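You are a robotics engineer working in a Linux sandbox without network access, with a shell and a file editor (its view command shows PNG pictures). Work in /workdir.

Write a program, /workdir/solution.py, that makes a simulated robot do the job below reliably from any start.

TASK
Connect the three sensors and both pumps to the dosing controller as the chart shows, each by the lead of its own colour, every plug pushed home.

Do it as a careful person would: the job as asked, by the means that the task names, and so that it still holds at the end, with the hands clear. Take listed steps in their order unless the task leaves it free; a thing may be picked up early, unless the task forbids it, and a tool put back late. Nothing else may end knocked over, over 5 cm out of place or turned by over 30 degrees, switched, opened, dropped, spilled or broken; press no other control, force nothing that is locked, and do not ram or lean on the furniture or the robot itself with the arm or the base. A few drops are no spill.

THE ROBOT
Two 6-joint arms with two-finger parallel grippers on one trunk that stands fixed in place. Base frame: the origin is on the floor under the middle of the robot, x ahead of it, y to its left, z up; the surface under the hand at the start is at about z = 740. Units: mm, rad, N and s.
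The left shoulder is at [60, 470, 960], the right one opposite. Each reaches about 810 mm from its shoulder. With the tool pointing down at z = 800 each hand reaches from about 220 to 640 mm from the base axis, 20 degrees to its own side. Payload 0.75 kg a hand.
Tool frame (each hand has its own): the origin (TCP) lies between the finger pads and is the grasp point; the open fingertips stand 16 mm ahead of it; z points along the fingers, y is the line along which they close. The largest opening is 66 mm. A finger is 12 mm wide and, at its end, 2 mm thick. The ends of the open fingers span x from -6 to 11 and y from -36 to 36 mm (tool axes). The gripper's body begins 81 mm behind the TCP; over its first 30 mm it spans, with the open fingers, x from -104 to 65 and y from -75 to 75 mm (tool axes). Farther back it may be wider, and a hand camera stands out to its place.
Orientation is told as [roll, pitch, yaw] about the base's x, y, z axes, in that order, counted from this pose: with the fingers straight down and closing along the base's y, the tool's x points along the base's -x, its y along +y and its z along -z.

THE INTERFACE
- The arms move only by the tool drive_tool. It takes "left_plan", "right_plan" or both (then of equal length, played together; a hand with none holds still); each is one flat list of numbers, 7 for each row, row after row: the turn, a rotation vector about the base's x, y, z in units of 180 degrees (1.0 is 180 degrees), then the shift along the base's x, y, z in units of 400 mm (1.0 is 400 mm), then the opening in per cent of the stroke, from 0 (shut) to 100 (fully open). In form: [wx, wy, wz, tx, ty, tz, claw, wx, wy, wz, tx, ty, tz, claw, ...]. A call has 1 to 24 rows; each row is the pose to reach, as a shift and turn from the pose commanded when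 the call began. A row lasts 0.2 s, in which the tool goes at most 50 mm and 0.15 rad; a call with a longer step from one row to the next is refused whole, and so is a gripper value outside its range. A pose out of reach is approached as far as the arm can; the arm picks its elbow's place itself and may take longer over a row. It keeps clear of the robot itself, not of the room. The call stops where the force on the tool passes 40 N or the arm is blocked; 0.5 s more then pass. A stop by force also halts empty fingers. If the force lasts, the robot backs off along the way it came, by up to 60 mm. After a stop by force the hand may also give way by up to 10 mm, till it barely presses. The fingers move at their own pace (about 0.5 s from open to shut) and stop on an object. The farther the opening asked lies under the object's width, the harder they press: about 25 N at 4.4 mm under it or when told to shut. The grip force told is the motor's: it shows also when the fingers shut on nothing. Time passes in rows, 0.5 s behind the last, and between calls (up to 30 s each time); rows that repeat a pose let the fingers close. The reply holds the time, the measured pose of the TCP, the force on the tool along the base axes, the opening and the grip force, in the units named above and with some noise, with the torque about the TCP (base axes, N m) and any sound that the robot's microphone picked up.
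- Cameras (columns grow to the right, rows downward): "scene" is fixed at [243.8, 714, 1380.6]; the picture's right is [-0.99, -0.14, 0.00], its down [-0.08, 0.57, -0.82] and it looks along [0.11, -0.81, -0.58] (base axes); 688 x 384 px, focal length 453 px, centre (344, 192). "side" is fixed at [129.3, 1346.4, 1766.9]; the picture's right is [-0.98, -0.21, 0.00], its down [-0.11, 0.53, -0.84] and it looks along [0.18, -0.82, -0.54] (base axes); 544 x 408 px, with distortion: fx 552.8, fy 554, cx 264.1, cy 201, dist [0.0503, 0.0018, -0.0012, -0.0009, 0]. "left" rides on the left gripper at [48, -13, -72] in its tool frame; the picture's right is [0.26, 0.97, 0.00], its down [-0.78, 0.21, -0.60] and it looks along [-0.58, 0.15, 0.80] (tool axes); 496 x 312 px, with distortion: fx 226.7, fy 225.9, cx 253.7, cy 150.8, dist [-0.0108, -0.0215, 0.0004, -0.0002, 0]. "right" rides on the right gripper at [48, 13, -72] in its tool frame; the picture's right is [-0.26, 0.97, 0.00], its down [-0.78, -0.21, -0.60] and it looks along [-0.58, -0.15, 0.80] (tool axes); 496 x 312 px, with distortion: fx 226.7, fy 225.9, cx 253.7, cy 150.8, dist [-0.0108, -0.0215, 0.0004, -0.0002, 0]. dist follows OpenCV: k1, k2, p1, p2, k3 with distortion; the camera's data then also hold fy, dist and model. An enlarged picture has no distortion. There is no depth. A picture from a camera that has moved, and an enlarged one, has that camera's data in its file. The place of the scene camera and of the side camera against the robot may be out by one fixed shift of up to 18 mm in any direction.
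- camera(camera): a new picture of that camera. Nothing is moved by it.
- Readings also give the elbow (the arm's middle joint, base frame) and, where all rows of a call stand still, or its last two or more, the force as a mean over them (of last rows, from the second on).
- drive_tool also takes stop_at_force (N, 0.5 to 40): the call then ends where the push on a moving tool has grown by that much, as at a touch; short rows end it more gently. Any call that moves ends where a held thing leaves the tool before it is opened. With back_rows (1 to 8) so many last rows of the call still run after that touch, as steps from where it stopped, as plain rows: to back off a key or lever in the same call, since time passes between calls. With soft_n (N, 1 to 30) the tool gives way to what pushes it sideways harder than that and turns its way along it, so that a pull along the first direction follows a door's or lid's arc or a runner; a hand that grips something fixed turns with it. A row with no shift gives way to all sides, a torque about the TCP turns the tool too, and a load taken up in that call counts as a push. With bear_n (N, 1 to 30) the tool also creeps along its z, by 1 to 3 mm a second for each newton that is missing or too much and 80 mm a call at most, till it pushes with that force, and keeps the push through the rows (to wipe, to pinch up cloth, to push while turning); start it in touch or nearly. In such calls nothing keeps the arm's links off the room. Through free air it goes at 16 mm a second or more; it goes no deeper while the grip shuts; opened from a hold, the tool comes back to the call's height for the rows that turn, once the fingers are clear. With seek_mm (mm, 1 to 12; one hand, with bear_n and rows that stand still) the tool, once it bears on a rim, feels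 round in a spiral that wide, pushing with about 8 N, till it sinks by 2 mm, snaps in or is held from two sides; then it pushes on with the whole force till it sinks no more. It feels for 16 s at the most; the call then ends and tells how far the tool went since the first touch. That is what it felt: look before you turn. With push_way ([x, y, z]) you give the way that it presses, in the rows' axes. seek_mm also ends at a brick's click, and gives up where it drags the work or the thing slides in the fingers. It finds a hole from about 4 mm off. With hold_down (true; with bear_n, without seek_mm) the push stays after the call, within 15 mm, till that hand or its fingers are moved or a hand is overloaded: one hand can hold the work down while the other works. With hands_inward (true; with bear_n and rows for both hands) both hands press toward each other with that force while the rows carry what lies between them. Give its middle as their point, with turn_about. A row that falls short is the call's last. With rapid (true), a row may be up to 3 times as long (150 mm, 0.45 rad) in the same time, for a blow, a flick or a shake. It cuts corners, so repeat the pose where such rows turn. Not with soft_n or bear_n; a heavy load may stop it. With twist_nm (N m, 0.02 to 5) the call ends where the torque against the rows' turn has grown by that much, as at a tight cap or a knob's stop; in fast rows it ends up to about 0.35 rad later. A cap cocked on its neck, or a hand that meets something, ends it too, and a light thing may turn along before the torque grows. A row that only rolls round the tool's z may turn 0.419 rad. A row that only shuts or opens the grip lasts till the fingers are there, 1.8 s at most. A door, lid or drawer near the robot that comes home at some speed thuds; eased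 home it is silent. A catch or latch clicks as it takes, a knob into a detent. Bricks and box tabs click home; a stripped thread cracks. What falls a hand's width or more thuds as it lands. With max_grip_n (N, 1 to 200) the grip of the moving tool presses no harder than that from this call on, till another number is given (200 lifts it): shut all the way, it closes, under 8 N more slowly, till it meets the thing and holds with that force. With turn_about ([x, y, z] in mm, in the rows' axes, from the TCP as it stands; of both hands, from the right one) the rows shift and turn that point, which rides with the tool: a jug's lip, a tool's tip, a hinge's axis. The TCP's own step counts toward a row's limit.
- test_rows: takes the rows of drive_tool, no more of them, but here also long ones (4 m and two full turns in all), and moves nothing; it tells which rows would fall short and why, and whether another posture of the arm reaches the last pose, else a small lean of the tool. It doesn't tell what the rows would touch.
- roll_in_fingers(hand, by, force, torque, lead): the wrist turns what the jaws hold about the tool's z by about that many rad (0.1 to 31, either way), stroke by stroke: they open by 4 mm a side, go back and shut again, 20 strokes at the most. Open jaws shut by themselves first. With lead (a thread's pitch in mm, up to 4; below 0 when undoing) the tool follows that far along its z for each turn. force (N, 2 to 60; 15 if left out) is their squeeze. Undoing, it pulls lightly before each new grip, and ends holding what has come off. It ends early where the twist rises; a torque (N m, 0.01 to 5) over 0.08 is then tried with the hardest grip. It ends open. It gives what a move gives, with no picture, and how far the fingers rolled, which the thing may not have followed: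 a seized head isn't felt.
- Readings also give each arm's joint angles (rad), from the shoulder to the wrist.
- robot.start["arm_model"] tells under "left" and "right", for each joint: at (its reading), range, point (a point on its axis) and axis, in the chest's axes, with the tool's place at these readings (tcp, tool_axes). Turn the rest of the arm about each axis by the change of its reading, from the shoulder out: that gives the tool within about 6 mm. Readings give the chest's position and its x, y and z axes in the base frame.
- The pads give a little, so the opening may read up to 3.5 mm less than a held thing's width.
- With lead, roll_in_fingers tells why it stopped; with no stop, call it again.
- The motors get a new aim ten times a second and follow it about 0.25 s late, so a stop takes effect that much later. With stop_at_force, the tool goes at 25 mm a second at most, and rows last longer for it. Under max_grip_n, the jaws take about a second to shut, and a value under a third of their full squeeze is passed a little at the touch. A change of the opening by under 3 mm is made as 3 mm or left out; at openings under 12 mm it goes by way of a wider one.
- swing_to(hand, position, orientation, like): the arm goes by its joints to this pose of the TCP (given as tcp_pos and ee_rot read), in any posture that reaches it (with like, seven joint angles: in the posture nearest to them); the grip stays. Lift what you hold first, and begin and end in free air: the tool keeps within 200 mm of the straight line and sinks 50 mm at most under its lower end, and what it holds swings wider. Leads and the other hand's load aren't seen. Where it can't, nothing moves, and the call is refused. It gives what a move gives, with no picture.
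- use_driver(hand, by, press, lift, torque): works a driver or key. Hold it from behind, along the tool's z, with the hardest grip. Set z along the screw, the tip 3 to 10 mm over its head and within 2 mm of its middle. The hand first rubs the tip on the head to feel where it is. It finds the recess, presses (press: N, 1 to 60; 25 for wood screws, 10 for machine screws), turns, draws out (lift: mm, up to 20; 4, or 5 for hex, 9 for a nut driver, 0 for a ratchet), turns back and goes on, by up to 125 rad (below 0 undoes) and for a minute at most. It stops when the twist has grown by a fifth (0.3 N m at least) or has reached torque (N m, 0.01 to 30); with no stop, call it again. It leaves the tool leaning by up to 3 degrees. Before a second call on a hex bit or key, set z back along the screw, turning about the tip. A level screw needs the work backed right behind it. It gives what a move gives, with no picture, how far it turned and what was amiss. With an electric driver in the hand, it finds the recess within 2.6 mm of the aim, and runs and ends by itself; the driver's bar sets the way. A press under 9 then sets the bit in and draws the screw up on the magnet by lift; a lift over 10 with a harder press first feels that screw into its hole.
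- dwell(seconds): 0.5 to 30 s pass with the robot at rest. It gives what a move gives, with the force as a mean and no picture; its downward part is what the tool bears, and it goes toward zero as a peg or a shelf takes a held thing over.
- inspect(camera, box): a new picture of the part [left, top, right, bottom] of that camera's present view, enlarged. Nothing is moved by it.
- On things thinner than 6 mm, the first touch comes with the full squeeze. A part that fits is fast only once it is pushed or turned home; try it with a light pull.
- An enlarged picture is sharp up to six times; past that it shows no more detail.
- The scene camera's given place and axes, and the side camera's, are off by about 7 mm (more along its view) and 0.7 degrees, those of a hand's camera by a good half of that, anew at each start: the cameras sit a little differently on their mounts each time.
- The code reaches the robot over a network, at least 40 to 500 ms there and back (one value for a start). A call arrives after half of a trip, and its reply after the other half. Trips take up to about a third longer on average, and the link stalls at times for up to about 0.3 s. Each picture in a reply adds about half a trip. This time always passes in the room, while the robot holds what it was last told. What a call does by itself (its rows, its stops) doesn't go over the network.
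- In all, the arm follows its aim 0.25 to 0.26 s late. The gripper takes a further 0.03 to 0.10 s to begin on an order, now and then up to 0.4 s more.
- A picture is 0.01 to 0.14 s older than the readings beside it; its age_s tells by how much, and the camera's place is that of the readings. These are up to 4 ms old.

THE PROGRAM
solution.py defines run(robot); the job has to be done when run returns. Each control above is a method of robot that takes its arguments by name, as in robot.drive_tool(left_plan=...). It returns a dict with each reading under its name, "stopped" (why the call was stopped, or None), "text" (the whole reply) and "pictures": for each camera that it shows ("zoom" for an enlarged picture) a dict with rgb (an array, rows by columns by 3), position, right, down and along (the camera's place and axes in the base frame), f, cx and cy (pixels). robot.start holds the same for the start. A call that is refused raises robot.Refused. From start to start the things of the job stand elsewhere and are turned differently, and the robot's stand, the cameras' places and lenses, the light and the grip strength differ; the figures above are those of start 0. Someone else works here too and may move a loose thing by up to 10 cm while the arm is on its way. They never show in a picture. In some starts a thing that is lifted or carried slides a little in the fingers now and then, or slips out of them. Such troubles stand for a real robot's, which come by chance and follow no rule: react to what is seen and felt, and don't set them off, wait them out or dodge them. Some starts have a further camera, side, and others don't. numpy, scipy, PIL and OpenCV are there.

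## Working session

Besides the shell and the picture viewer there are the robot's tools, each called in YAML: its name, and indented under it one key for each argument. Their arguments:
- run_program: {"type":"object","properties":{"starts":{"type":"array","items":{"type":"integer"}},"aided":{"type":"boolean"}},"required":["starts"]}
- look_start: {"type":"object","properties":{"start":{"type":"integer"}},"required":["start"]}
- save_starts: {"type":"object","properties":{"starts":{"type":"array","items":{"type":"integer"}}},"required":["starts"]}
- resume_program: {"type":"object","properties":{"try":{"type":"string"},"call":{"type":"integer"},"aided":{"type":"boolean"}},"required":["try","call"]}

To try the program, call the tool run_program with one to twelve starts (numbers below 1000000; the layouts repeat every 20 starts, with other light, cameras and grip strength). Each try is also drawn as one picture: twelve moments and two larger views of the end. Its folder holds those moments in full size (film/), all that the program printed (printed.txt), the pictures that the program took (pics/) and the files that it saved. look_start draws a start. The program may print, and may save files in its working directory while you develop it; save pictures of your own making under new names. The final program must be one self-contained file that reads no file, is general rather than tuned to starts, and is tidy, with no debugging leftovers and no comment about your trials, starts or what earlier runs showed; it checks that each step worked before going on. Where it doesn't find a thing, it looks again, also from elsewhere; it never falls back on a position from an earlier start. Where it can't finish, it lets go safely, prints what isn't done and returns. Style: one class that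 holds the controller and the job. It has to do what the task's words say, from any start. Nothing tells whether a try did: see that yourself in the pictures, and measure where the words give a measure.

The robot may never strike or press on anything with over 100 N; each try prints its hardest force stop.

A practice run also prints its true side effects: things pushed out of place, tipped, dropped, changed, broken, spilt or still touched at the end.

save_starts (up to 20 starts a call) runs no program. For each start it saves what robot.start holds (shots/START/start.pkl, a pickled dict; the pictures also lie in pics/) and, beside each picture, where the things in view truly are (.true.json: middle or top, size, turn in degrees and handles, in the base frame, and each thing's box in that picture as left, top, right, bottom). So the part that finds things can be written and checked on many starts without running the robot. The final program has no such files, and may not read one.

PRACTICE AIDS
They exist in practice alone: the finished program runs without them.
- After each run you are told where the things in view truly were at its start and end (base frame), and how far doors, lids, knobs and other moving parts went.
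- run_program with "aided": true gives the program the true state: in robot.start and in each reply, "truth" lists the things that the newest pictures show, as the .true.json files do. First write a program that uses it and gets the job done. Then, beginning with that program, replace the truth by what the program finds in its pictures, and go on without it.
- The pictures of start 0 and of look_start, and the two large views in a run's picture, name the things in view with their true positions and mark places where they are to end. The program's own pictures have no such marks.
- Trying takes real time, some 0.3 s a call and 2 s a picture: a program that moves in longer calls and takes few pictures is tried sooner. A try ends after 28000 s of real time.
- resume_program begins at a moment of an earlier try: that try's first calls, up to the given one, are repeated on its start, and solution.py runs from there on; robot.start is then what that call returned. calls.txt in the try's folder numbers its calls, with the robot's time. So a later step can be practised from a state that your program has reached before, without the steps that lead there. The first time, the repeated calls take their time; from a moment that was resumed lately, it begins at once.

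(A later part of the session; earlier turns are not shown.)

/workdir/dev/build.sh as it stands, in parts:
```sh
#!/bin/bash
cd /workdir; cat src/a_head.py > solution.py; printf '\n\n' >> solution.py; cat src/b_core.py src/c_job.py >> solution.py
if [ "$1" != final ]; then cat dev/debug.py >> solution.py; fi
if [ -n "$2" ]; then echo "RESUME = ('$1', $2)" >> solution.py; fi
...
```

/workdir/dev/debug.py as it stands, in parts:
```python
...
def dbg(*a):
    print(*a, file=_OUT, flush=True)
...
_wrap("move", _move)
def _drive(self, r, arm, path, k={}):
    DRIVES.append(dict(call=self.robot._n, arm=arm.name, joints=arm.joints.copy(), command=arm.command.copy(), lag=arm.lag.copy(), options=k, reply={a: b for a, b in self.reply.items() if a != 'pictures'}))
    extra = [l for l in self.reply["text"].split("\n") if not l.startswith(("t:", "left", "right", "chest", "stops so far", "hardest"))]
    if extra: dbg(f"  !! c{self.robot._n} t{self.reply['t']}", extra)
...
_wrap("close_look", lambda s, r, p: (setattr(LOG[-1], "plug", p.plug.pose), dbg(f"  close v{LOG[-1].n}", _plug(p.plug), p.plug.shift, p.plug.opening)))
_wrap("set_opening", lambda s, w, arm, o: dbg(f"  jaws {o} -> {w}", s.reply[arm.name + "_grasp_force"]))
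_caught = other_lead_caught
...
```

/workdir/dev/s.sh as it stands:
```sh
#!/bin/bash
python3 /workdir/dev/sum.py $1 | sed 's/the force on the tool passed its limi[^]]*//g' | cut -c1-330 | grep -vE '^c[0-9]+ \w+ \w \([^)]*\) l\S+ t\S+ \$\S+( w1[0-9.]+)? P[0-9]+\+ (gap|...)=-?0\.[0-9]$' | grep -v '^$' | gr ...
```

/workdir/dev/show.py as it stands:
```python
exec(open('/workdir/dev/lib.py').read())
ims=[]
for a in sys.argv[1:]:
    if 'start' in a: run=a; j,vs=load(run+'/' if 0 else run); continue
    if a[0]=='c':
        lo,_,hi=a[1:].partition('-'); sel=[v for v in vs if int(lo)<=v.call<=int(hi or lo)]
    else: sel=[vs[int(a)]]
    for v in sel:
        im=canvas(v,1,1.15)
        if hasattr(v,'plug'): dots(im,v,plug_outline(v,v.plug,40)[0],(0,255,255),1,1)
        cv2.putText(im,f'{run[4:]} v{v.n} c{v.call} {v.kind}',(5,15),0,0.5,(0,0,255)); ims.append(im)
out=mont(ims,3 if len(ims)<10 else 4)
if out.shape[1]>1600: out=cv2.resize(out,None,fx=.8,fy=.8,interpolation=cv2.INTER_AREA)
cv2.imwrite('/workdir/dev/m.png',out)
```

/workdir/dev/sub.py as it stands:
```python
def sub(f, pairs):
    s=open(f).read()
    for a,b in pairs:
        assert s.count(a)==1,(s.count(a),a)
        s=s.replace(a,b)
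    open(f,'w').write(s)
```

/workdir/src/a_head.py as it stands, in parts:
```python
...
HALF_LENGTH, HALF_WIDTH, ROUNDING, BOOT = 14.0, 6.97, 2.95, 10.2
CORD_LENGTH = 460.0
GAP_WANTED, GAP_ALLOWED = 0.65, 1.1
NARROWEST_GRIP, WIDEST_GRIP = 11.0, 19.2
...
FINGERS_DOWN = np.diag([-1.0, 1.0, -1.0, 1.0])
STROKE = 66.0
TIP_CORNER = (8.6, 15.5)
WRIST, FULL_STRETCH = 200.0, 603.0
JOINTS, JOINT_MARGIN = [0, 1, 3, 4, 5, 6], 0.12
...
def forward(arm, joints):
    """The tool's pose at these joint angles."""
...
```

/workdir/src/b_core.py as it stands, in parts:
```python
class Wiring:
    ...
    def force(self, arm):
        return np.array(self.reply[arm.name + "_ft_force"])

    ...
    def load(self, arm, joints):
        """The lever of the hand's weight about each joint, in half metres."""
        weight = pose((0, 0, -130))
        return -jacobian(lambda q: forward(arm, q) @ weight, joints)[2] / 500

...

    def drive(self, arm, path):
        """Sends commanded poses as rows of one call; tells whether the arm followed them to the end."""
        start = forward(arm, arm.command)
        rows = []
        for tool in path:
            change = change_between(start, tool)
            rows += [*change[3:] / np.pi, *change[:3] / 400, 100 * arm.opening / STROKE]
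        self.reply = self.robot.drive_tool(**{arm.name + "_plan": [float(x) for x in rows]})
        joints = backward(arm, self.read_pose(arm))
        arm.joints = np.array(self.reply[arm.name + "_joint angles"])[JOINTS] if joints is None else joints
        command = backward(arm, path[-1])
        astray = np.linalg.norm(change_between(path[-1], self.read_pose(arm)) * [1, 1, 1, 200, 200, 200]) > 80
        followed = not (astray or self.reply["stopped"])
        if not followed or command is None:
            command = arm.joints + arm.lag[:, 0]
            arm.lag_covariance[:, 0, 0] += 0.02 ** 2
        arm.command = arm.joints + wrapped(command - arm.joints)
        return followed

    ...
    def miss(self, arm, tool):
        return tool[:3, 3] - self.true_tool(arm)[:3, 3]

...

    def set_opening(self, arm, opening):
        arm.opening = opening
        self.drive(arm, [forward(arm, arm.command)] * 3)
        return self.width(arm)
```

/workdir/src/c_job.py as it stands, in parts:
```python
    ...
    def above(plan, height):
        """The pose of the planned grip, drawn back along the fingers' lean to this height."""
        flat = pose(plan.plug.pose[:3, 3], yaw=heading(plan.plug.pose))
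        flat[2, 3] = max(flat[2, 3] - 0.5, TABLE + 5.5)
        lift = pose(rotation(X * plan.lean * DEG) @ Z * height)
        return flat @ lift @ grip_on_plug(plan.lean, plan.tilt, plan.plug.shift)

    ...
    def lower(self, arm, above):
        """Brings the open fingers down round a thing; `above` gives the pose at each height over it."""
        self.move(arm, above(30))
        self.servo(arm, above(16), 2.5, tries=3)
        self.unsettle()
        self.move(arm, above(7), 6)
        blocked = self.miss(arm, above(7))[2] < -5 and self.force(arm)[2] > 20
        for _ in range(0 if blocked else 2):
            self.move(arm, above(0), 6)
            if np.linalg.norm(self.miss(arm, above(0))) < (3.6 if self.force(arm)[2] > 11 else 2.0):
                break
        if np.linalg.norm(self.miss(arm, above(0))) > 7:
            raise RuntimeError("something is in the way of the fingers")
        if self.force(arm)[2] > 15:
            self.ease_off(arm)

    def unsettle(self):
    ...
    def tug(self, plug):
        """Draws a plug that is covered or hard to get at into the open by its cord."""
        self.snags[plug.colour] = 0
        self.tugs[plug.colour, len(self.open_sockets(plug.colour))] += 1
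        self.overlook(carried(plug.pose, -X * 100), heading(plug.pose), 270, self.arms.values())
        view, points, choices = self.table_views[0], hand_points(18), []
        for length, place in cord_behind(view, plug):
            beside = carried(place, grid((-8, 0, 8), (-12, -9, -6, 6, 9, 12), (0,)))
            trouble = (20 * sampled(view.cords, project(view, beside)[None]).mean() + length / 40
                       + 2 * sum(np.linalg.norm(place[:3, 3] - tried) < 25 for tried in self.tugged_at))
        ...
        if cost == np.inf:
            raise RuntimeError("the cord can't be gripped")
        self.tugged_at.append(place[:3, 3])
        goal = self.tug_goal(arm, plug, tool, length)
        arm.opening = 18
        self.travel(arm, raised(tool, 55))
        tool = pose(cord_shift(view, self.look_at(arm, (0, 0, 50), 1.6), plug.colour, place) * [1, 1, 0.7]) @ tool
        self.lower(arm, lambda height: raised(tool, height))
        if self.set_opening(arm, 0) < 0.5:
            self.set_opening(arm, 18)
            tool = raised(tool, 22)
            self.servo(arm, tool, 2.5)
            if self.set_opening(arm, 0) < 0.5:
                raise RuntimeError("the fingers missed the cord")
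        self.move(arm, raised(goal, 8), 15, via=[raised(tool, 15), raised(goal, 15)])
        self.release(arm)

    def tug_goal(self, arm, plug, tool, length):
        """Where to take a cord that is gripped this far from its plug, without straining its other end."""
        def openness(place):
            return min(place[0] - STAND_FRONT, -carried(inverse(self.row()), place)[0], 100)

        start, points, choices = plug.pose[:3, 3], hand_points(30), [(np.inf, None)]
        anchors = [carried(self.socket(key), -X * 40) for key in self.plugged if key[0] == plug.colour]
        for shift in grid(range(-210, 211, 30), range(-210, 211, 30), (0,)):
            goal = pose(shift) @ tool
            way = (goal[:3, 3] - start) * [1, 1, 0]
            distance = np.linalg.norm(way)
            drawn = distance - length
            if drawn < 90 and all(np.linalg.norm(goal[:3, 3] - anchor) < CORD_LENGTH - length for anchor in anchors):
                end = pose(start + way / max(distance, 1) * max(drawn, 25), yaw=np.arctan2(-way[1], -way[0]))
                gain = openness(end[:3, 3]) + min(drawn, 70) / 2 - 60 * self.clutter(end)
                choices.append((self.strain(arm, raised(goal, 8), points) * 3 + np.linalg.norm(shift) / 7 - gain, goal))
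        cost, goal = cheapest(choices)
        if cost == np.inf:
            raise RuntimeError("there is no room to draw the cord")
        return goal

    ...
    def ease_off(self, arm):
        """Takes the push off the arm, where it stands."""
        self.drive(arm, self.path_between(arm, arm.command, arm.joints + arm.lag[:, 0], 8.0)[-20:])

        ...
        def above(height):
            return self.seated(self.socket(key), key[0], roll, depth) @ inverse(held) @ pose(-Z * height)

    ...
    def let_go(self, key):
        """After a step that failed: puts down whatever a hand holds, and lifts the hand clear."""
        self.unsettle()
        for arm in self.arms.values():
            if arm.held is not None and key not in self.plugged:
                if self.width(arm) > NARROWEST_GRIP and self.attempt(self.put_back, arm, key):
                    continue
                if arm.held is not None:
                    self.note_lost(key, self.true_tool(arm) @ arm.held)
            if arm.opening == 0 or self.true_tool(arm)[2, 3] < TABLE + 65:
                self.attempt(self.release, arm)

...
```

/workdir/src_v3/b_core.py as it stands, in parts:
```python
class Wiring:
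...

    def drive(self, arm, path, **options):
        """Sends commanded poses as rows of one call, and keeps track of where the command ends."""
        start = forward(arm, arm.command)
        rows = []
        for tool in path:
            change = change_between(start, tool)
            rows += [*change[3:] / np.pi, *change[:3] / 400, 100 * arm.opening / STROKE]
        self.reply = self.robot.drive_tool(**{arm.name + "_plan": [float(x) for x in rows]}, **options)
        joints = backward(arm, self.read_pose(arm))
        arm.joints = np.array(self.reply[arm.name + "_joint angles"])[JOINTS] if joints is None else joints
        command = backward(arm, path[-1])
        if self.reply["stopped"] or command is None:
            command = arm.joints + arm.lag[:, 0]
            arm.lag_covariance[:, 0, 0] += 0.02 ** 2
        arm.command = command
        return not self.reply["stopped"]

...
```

View /workdir/dev/m.png

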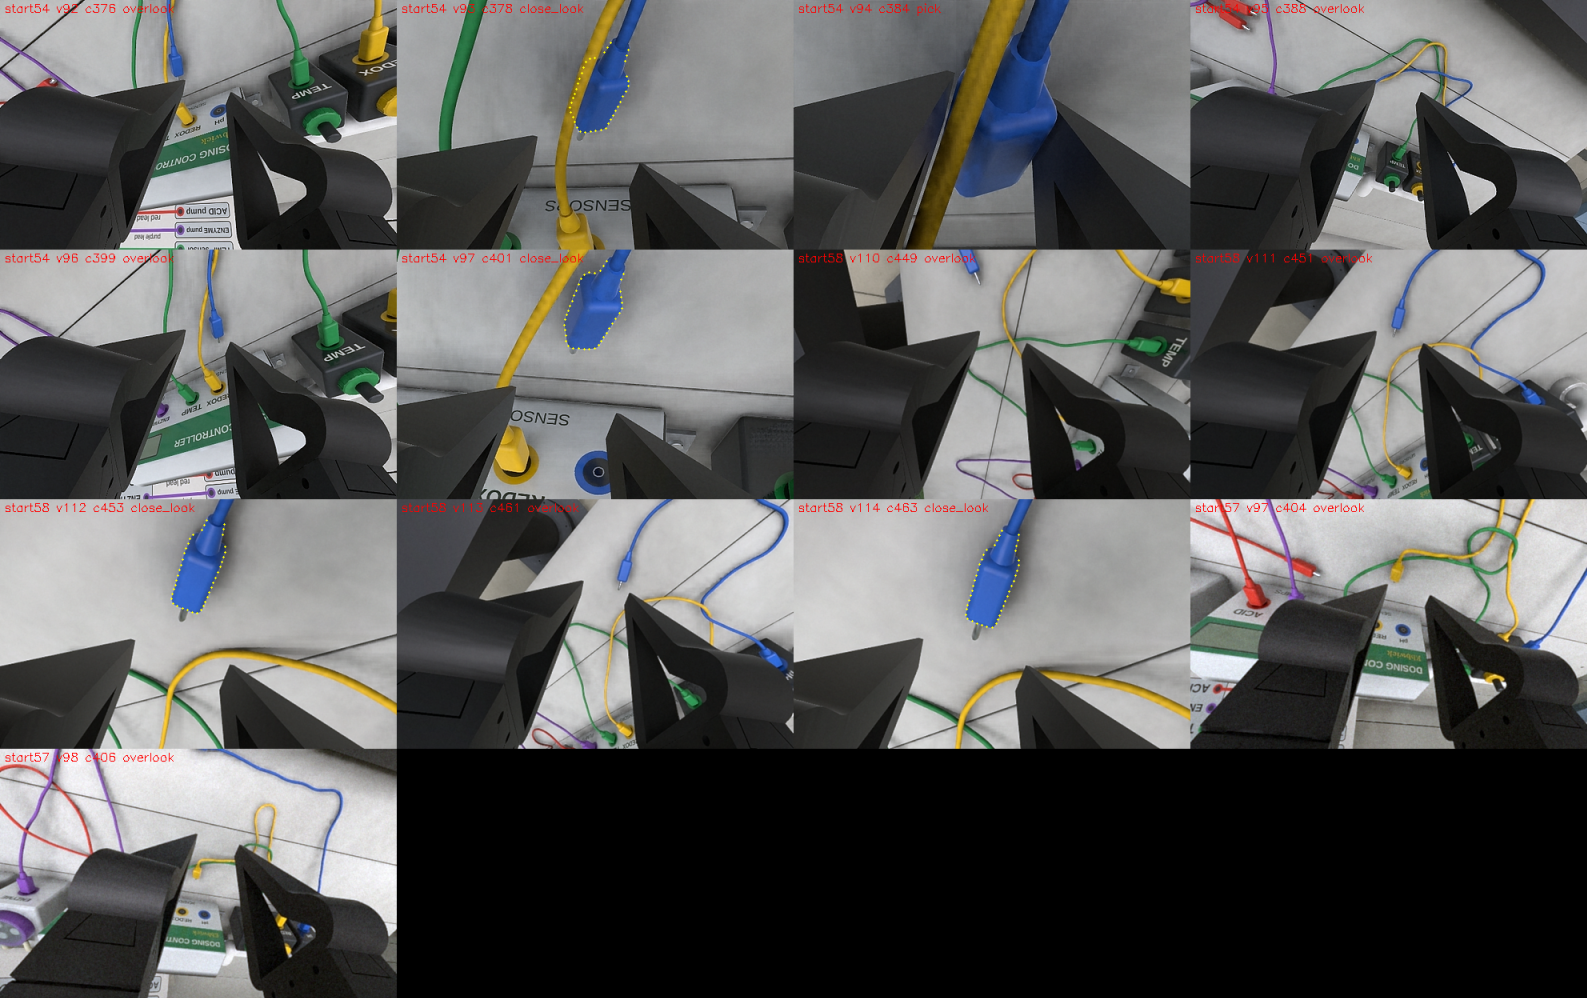

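```bash
cd /workdir && python3 - <<'EOF'
import glob,re
out=[]
for f in sorted(glob.glob('runs/0[23]*/dbg.txt')):
    L=open(f).read().split('\n')
    for i,l in enumerate(L):
        if l.startswith('  tug '):
            seg=[]
            for m in L[i+1:i+30]:
                if m.startswith(('PLAN','  table')): break
                seg.append(m)
            w=[m.split()[3]+'/'+m.split()[4] for m in seg if m.startswith('  jaws 0')]
            ev=[('pop' if 'pop' in m else '40N' if '40 N' in m else 'left' if 'left the tool' in m else m[:30]) for m in seg if '!!' in m]
            if w and float(w[-1].split('/')[0])>0: out.append((w[-1],f.split('/')[1],ev))
for o in sorted(out): print(*o)
EOF
```

```text
1.0/32.8 033_start57 []
1.4/30.4 028_start45 ['pop']
1.4/33.1 032_start41 []
1.8/32.8 028_start49 []
1.8/33.3 032_start53 []
2.0/24.4 027_start276 []
2.0/25.1 027_start276 []
2.0/29.0 032_start59 []
2.0/33.2 028_start41 []
2.0/33.4 032_start41 []
2.1/33.2 034_start57 []
2.2/28.1 027_start216 []
2.2/32.8 027_start267 []
2.2/32.9 028_start41 []
2.2/33.1 028_start44 []
2.2/33.2 027_start218 ['40N']
2.2/33.4 032_start41 ['pop']
2.4/25.0 032_start58 []
2.4/33.1 027_start207 []
2.5/21.6 027_start46 []
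2.7/32.0 032_start54 ['40N']
2.7/33.4 032_start57 ['40N']
3.0/33.0 028_start44 ['left']
```

```bash
cd /workdir && python3 - <<'EOF'
exec(open('dev/sub.py').read())
sub('src/b_core.py',[
("    def drive(self, arm, path):","    def drive(self, arm, path, **options):"),
("""[float(x) for x in rows]})""","""[float(x) for x in rows]}, **options)"""),
("""    def set_opening(self, arm, opening):
        arm.opening = opening
        self.drive(arm, [forward(arm, arm.command)] * 3)
""","""    def set_opening(self, arm, opening, squeeze=FULL_GRIP):
        arm.opening = opening
        self.drive(arm, [forward(arm, arm.command)] * 3, max_grip_n=squeeze)
""")])
sub('src/a_head.py',[("STROKE = 66.0\n","STROKE = 66.0\nFULL_GRIP, LIGHT_GRIP = 200.0, 4.0\n")])
sub('src/c_job.py',[
('''        """Draws a plug that is covered or hard to get at into the open by its cord."""''',
 '''        """Draws a plug that is hard to get at into the open by its cord, held so lightly that it slips if taut."""'''),
("""        if self.set_opening(arm, 0) < 0.5:
            self.set_opening(arm, 18)""","""        if self.set_opening(arm, 0, LIGHT_GRIP) < 1:
            self.set_opening(arm, 18)"""),
("""            if self.set_opening(arm, 0) < 0.5:
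                raise""","""            if self.set_opening(arm, 0, LIGHT_GRIP) < 1:
                raise"""),
])
sub('dev/debug.py',[("def _drive(self, r, arm, path, k={}):","def _drive(self, r, arm, path, **k):"),("lambda s, w, arm, o: dbg","lambda s, w, arm, o, *a: dbg")])
import pickle
s,_=pickle.load(open(f'runs/032_start54/states.pkl','rb')); print([k for k in sorted(s) if 350<k<400])
EOF
sed -n 369,376p runs/032_start54/calls.txt; dev/build.sh 032_start57 512
```

```text
[362, 374, 397]
369 525.7 s inspect
370 527.2 s drive_tool
371 529.3 s drive_tool
372 530.4 s drive_tool
373 530.5 s inspect
374 533.8 s drive_tool
375 533.9 s inspect
376 536.1 s drive_tool
```

resume_program:
  try: "032_start57"
  call: 510

```text
start 57: the program ran to its end; ended at 1084 s after 137 calls; force stops 0; side effects: none; picture: runs/035_start57/film.png
truly, at the start (base frame, mm): blue lead middle [236.0, 158.0, 743.0]; blue plug middle [204.0, 23.0, 747.0], turned -122.0 degrees; blue plug middle [244.0, 19.0, 747.0], turned -93.0 degrees; yellow lead middle [401.0, 144.0, 744.0]; yellow plug middle [295.0, 49.0, 747.0], turned 99.0 degrees; yellow plug middle [329.0, 29.0, 747.0], turned -166.0 degrees; green lead middle [423.0, 183.0, 744.0]; green plug middle [400.0, 44.0, 747.0], turned -87.0 degrees; green plug middle [442.0, 45.0, 747.0], turned 123.0 degrees; purple lead middle [359.0, -301.0, 743.0]; purple plug middle [296.0, -179.0, 747.0], turned -14.0 degrees; purple plug middle [334.0, -166.0, 747.0], turned -5.0 degrees; red lead middle [460.0, -173.0, 780.0]; red plug middle [393.0, -74.0, 747.0], turned 17.0 degrees; red plug middle [426.0, -52.0, 747.0], turned 63.0 degrees
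truly, at the end (base frame, mm): blue lead middle [343.0, 212.0, 763.0]; blue plug middle [468.0, 100.0, 785.0], turned -92.0 degrees; blue plug middle [468.0, 325.0, 785.0], turned -97.0 degrees; yellow lead middle [359.0, 159.0, 762.0]; yellow plug middle [468.0, 55.0, 785.0], turned -80.0 degrees; yellow plug middle [468.0, 262.0, 785.0], turned -96.0 degrees; green lead middle [381.0, 132.0, 761.0]; green plug middle [468.0, 10.0, 785.0], turned 92.0 degrees; green plug middle [468.0, 199.0, 785.0], turned 103.0 degrees; purple lead middle [340.0, -152.0, 762.0]; purple plug middle [466.0, -50.0, 785.0], turned 90.0 degrees; purple plug middle [466.0, -210.0, 785.0], turned -69.0 degrees; red lead middle [392.0, -223.0, 772.0]; red plug middle [466.0, -100.0, 785.0], turned -83.0 degrees; red plug middle [466.0, -305.0, 785.0], turned 89.0 degrees
all ten plugs are home
```

```bash
cd /workdir && dev/s.sh 035; sed -n '/TUG c4 /,/PLAN/p' runs/035*/dbg.txt | cut -c1-170 | tail -12
```

```text
===== 035_start57
c4 red N (439,-55 h77 c0.0) None [TUG c4 re(439,-55,747 h77 q1.00 c0.0*)] [tug right [ 407.2 -153.9  756.4] to [ 287.2 -153.9  756.4] length 104]
c19 red r (377,-94 h64 c0.3) l0 t17 $2.2 [LAY c29 red]
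CHECK c64 t973.8 red=-0.6 pud=-0.5 rec=0.7 [AGAIN c70 rec 0.7] rec=-0.3 puc=-0.2 grc=1.4 [AGAIN c90 grc 1.4] grc=-0.2 yec=-0.4 blc=-0.3 grd=-0.2 yed=-0.0 bld=0.0
END plugged 10 setbacks {'red': 1.5, 'green': 1, 'yellow': 2.5, 'blue': 1} calls 138 t 1084.0 wall 485 cpu 8
    move right c9 t883.5 to [ 408.1 -154.3  786.4] err [3.7 5.6 5.5] [ 1.1 -0.7  0.1] F [-7.9, -7.7, 3.7] 
    move right c10 t885.0 to [ 408.1 -154.3  772.4] err [-2.3 -2.4 -1.9] [-0.2  0.  -0.3] F [-1.2, -1.7, 3.0] 
    move right c11 t886.4 to [ 408.1 -154.3  772.4] err [0.2 1.2 0.1] [-0.1  0.1  0.7] F [-8.1, -6.9, 2.8] 
    move right c12 t888.1 to [ 408.1 -154.3  763.4] err [-0.5 -0.5 -0.7] [-0.1  0.   0.3] F [-3.0, -2.3, 2.9] 
    move right c13 t889.6 to [ 408.1 -154.3  756.4] err [-0.5 -0.9  1.4] [-0.3  0.1  0. ] F [-8.2, -9.5, 5.6] 
  jaws 0 -> 1.6 21.2
    move right c15 t895.6 to [ 287.2 -153.9  764.4] err [4.1 4.  3.3] [ 1.2 -0.6 -0.2] F [2.7, 3.7, 4.9] via
  jaws 30 -> 29.6 0.1
    move right c17 t900.1 to [ 290.3 -148.9  822.3] err [2.2 3.4 7. ] [ 1.1 -0.7 -0.1] F [-0.2, 0.6, -7.0] via
    move right c18 t902.4 to [425.5 -89.1 878.4] err [ 1.3  0.4 -3.4] [-0.8 -0.2 -0.9] F [-12.5, -12.3, -1.9] 
  table v3 re(377,-94,746 h64 q0.65 c0.3*)
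PLAN c19 t902.4 red right re(377,-94,746 h64 q0.65 c0.3*) lean 0 tilt 17 cost 2.2
```

```bash
cd /workdir && python3 - <<'EOF'
import pickle,glob
d=pickle.load(open(glob.glob('runs/035*/log.pkl')[0],'rb'))
for r in d['drives']:
    if 12<=r['call']<=17: print(r['call'],r['options'],r['reply']['t'],r['reply']['right_grip_width'],r['reply']['right_grasp_force'], r['reply']['text'][-200:].split('\n')[-1][:100])
EOF
```

```text
12 {} 888.1 17.8 0.0 stops so far: 1, the hardest at 40 N
13 {} 889.6 17.9 0.5 stops so far: 1, the hardest at 40 N
14 {'max_grip_n': 4.0} 891.9 1.6 21.2 stops so far: 1, the hardest at 40 N
15 {} 895.6 1.6 20.1 stops so far: 1, the hardest at 40 N
16 {'max_grip_n': 200.0} 897.8 29.6 0.1 stops so far: 1, the hardest at 40 N
17 {} 900.1 29.6 0.1 stops so far: 1, the hardest at 40 N
```

```bash
cd /workdir && python3 - <<'EOF'
exec(open('dev/sub.py').read())
sub('src/b_core.py',[
("    def drive(self, arm, path, **options):","    def drive(self, arm, path):"),
("""[float(x) for x in rows]}, **options)""","""[float(x) for x in rows]})"""),
("""    def set_opening(self, arm, opening, squeeze=FULL_GRIP):
        arm.opening = opening
        self.drive(arm, [forward(arm, arm.command)] * 3, max_grip_n=squeeze)
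""","""    def set_opening(self, arm, opening):
        arm.opening = opening
        self.drive(arm, [forward(arm, arm.command)] * 3)
""")])
sub('src/a_head.py',[("FULL_GRIP, LIGHT_GRIP = 200.0, 4.0\n",""),("CORD_LENGTH = 460.0\n","CORD_LENGTH, CORD_WIDTH = 460.0, 5.0\n")])
sub('src/c_job.py',[
('''        """Draws a plug that is hard to get at into the open by its cord, held so lightly that it slips if taut."""''',
 '''        """Draws a plug that is covered or hard to get at into the open by its cord."""'''),
("""        if self.set_opening(arm, 0, LIGHT_GRIP) < 1:
            self.set_opening(arm, 18)""","""        if not self.pinch_cord(arm):
            self.set_opening(arm, 18)"""),
("""            if self.set_opening(arm, 0, LIGHT_GRIP) < 1:
                raise""","""            if not self.pinch_cord(arm):
                raise"""),
("""    def tug_goal(self""",'''    def pinch_cord(self, arm):
        """Holds a cord so lightly that it slips if it gets taut; tells whether there is one."""
        self.set_opening(arm, CORD_WIDTH - 1.4)
        return self.reply[arm.name + "_grasp_force"] > 2

    def tug_goal(self'''),
("if arm.opening == 0 or","if arm.opening < CORD_WIDTH or"),
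])
EOF
dev/build.sh 032_start54 374
```

```text
(no output)
```

resume_program:
  try: "032_start54"
  call: 372

```text
start 54: the program ran to its end; ended at 825 s after 228 calls; force stops 3, the hardest at 47 N; side effects: none; picture: runs/036_start54/film.png
truly, at the start (base frame, mm): blue lead middle [287.0, 157.0, 744.0]; blue plug middle [206.0, 39.0, 747.0], turned -39.0 degrees; blue plug middle [243.0, 27.0, 747.0], turned -118.0 degrees; yellow lead middle [293.0, 141.0, 744.0]; yellow plug middle [290.0, 2.0, 747.0], turned 86.0 degrees; yellow plug middle [330.0, 7.0, 747.0], turned -63.0 degrees; green lead middle [389.0, 97.0, 743.0]; green plug middle [381.0, -42.0, 747.0], turned -97.0 degrees; green plug middle [421.0, -39.0, 747.0], turned -79.0 degrees; purple lead middle [359.0, -263.0, 743.0]; purple plug middle [265.0, -164.0, 747.0], turned 146.0 degrees; purple plug middle [297.0, -140.0, 747.0], turned 75.0 degrees; red lead middle [323.0, -308.0, 744.0]; red plug middle [349.0, -175.0, 747.0], turned -109.0 degrees; red plug middle [387.0, -185.0, 747.0], turned -113.0 degrees
truly, at the end (base frame, mm): blue lead middle [352.0, 163.0, 763.0]; blue plug middle [468.0, 50.0, 785.0], turned 91.0 degrees; blue plug middle [468.0, 275.0, 785.0], turned -87.0 degrees; yellow lead middle [349.0, 130.0, 760.0]; yellow plug middle [468.0, 5.0, 785.0], turned 96.0 degrees; yellow plug middle [468.0, 212.0, 785.0], turned 117.0 degrees; green lead middle [347.0, 79.0, 760.0]; green plug middle [468.0, -40.0, 785.0], turned -91.0 degrees; green plug middle [468.0, 149.0, 785.0], turned 61.0 degrees; purple lead middle [403.0, -253.0, 776.0]; purple plug middle [466.0, -100.0, 785.0], turned -109.0 degrees; purple plug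 middle [466.0, -260.0, 785.0], turned -39.0 degrees; red lead middle [345.0, -256.0, 777.0]; red plug middle [466.0, -150.0, 785.0], turned 19.0 degrees; red plug middle [465.0, -355.0, 785.0], turned -99.0 degrees
connect: something is in the way of the fingers
all ten plugs are home
```

```bash
cd /workdir && dev/s.sh 036; sed -n '/TUG c/,/PLAN/p' runs/036*/dbg.txt | cut -c1-170 | head -24
```

```text
===== 036_start54
c3 blc l (419,21 h-22 c0.4) l0 t22 $4.0 w17.6 [CAUGHT v2] [TUG c13 bl(419,22,751 h-26 q0.87 c0.4)] [tug left [369.6  48.6 755. ] to [339.6 138.6 755. ] length 56]
c30 rec r (365,-177 h93 c0.2) l0 t22 $0.8 [XX c37 t582.1 pick: something is in the way of the fingers] [! c38 t583.0 ['stopped in row 1 (right hand): ]
c75 blc l (368,84 h-17 c0.6) l0 t17 $2.8 [!40N] P8+ gap=-0.1
CHECK c136 t714.8 red=0.1 pud=2.7 [AGAIN c140 pud 2.7] pud=-0.3 rec=-0.5 puc=-0.4 grc=-0.2 yec=0.4 blc=-0.1 grd=0.1 yed=0.3 bld=0.0
CHECK c172 t756.7 bld=-0.0 yed=0.5 grd=0.1 blc=-0.1 yec=0.8 [AGAIN c182 yec 0.8] yec=0.3 grc=-0.3 puc=-0.4 rec=-0.4 pud=-0.3 red=0.0
END plugged 10 setbacks {'red': 2, 'green': 1, 'purple': 1, 'blue': 1} calls 229 t 824.6 wall 2051 cpu 14
 TUG c13 bl(419,22,751 h-26 q0.87 c0.4)
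    move left c14 t548.5 to [323.7  54.3 950. ] err [0.8 0.3 4.4] [ 0.9 -0.8 -0.3] F [-1.1, 0.2, -8.3] 
  table v3 bl(419,22,751 h-26 q0.87 c0.4) re(389,-185,746 h81 q0.85 c0.6*) re(367,-178,746 h93 q0.69 c0.2)
  tug left [369.6  48.6 755. ] to [339.6 138.6 755. ] length 56
    move left c16 t551.3 to [369.6  48.6 810. ] err [-1.5  1.9 -1.5] [-0.6  1.   0.4] F [2.6, -3.7, 4.7] 
  cord shift v4 [-1.  -1.7  0. ]
    move left c18 t552.6 to [368.5  46.8 785. ] err [-2.   0.2 -0.8] [-0.2  0.4  0.1] F [-3.7, 7.0, 3.9] 
    move left c19 t553.7 to [368.5  46.8 771. ] err [-0.7  1.6 -1.4] [ 0.3  0.1 -0. ] F [-7.2, 10.2, 4.4] 
    move left c20 t555.0 to [368.5  46.8 762. ] err [-0.6  0.5 -1.6] [-0.  -0.   0.2] F [-7.9, 11.1, 4.2] 
    move left c21 t556.0 to [368.5  46.8 755. ] err [ 0.3 -1.1  1.6] [-0.1  0.  -0.2] F [-12.7, 17.3, 7.6] 
  jaws 3.6 -> 4.3 2.7
    move left c23 t560.8 to [339.6 138.6 763. ] err [ 5.1 -7.   1.9] [-1.2 -0.2 -0.1] F [5.8, -7.6, 2.8] via
  jaws 30 -> 30.0 0.5
    move left c25 t564.3 to [341.6 133.8 818.7] err [ 4.1 -2.7  6. ] [-0.8 -0.2  0. ] F [3.4, -2.8, -7.0] via
    move left c26 t566.0 to [389.9  44.1 882.6] err [ 4.3  0.8 -0.5] [-0.2  0.3  0. ] F [-10.4, 15.1, -1.9] 
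  table v5 re(389,-185,746 h81 q0.85 c0.6) re(367,-178,746 h93 q0.69 c0.2)
    move left c28 t569.8 to [ 250.  380. 1000.] err [ 5.4  2.4 14.3] [-0.8 -1.4  0.3] F [8.9, -5.5, 2.5] 
    move right c29 t572.7 to [ 362.3 -179.1  882.6] err [-4.7  0.9 -9.1] [-1.4  1.2 -0.1] F [-8.5, -10.5, -0.7] 
  table v6 bl(368,90,746 h-21 q0.62 c0.0) re(365,-177,747 h93 q1.00 c0.2*) re(387,-184,747 h81 q1.00 c0.5*)
PLAN c30 t572.7 rec right re(365,-177,747 h93 q1.00 c0.2*) lean 0 tilt 22 cost 0.8
```

```bash
cd /workdir && sed -i 's/CORD_WIDTH - 1.4)/CORD_WIDTH - 1.8)/' src/c_job.py && sed -n '/PLAN c30/,/PLAN/p' runs/036*/dbg.txt | cut -c1-190 | head -24;  python3 dev/show.py 036_start54 c29-48
```

```text
PLAN c30 t572.7 rec right re(365,-177,747 h93 q1.00 c0.2*) lean 0 tilt 22 cost 0.8
    move right c31 t575.6 to [ 365.3 -180.9  806.9] err [-5.4  0.6  0.4] [-0.6  1.3  1. ] F [9.5, 7.8, -5.6] 
  close v7 re(365,-176,747 h93 q1.00 c0.2*) 0 21
    move right c33 t577.0 to [ 365.4 -180.1  788.8] err [-0.8 -1.3 -0.2] [-0.4 -0.2  0. ] F [2.1, 1.7, 5.6] 
    move right c34 t578.1 to [ 365.4 -180.1  774.8] err [ 1.2 -0.1  1.2] [ 0.  -0.4 -0.4] F [-4.6, -4.5, 5.1] 
    move right c35 t579.4 to [ 365.4 -180.1  765.8] err [0.7 0.7 2.9] [ 0.2 -0.3 -0.2] F [-7.0, -4.0, 10.7] 
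    move right c36 t580.6 to [ 365.4 -180.1  758.8] err [1.3 1.8 8.8] [ 0.6 -0.2 -0. ] F [-11.0, -8.3, 21.9] 
    move right c37 t582.1 to [ 365.4 -180.1  758.8] err [1.9 2.3 8.1] [ 0.7 -1.   0.3] F [-2.6, -2.8, 29.9] 
XX c37 t582.1 pick: something is in the way of the fingers
  !! c38 t583.0 ['stopped in row 1 (right hand): the force on the tool passed its limit at 47 N (the readings are from after the stop); the commanded pose is now the measured one']
  jaws 30 -> 25.4 0.1
    move right c39 t584.9 to [ 360.7 -188.1  819.2] err [ 1.7  1.5 -1.6] [-0.   0.2  0.2] F [8.8, 6.0, -7.6] via
    move right c40 t587.4 to [ 360.4 -177.5  883.6] err [ 3.   6.4 -6.2] [1.3 0.9 1.8] F [-8.6, -11.4, -1.1] 
  table v8 bl(368,89,746 h-22 q0.64 c0.1) re(391,-183,747 h79 q1.00 c0.1*) re(365,-177,747 h93 q0.99 c0.0*)
PLAN c41 t587.4 red right re(391,-183,747 h79 q1.00 c0.1*) lean 0 tilt 32 cost 2.0
```

View /workdir/dev/m.png

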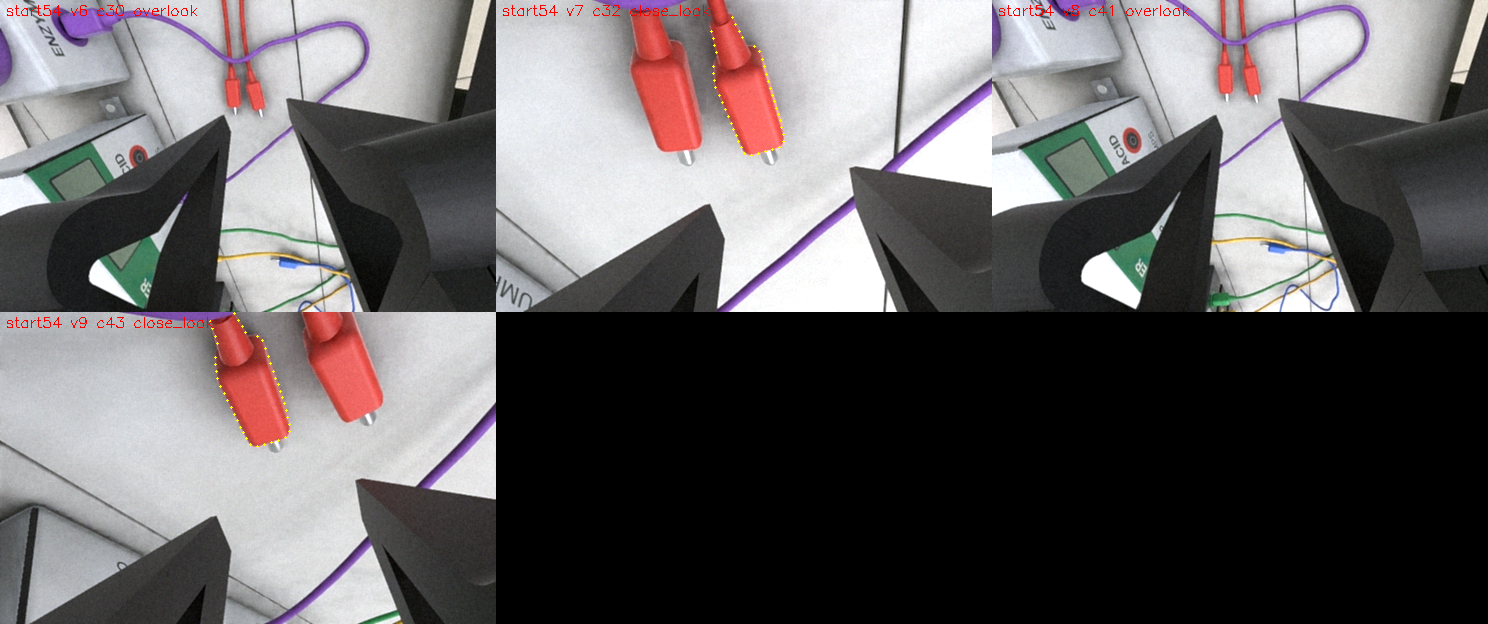

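```bash
cd /workdir && python3 - <<'EOF'
exec(open('dev/sub.py').read())
sub('src/c_job.py',[
("""            if np.linalg.norm(self.miss(arm, above(0))) < (3.6 if self.force(arm)[2] > 11 else 2.0):
                break
        if np.linalg.norm(self.miss(arm, above(0))) > 7:
            raise RuntimeError("something is in the way of the fingers")
        if self.force(arm)[2] > 15:
            self.ease_off(arm)
""","""            load = self.force(arm)[2]
            if load > 20 or np.linalg.norm(self.miss(arm, above(0))) < (3.6 if load > 11 else 2.0):
                break
        short = np.linalg.norm(self.miss(arm, above(0)))
        if self.force(arm)[2] > 15:
            self.ease_off(arm)
        if short > 7:
            raise RuntimeError("something is in the way of the fingers")
""")])
EOF
dev/build.sh dev
```

```text
(no output)
```

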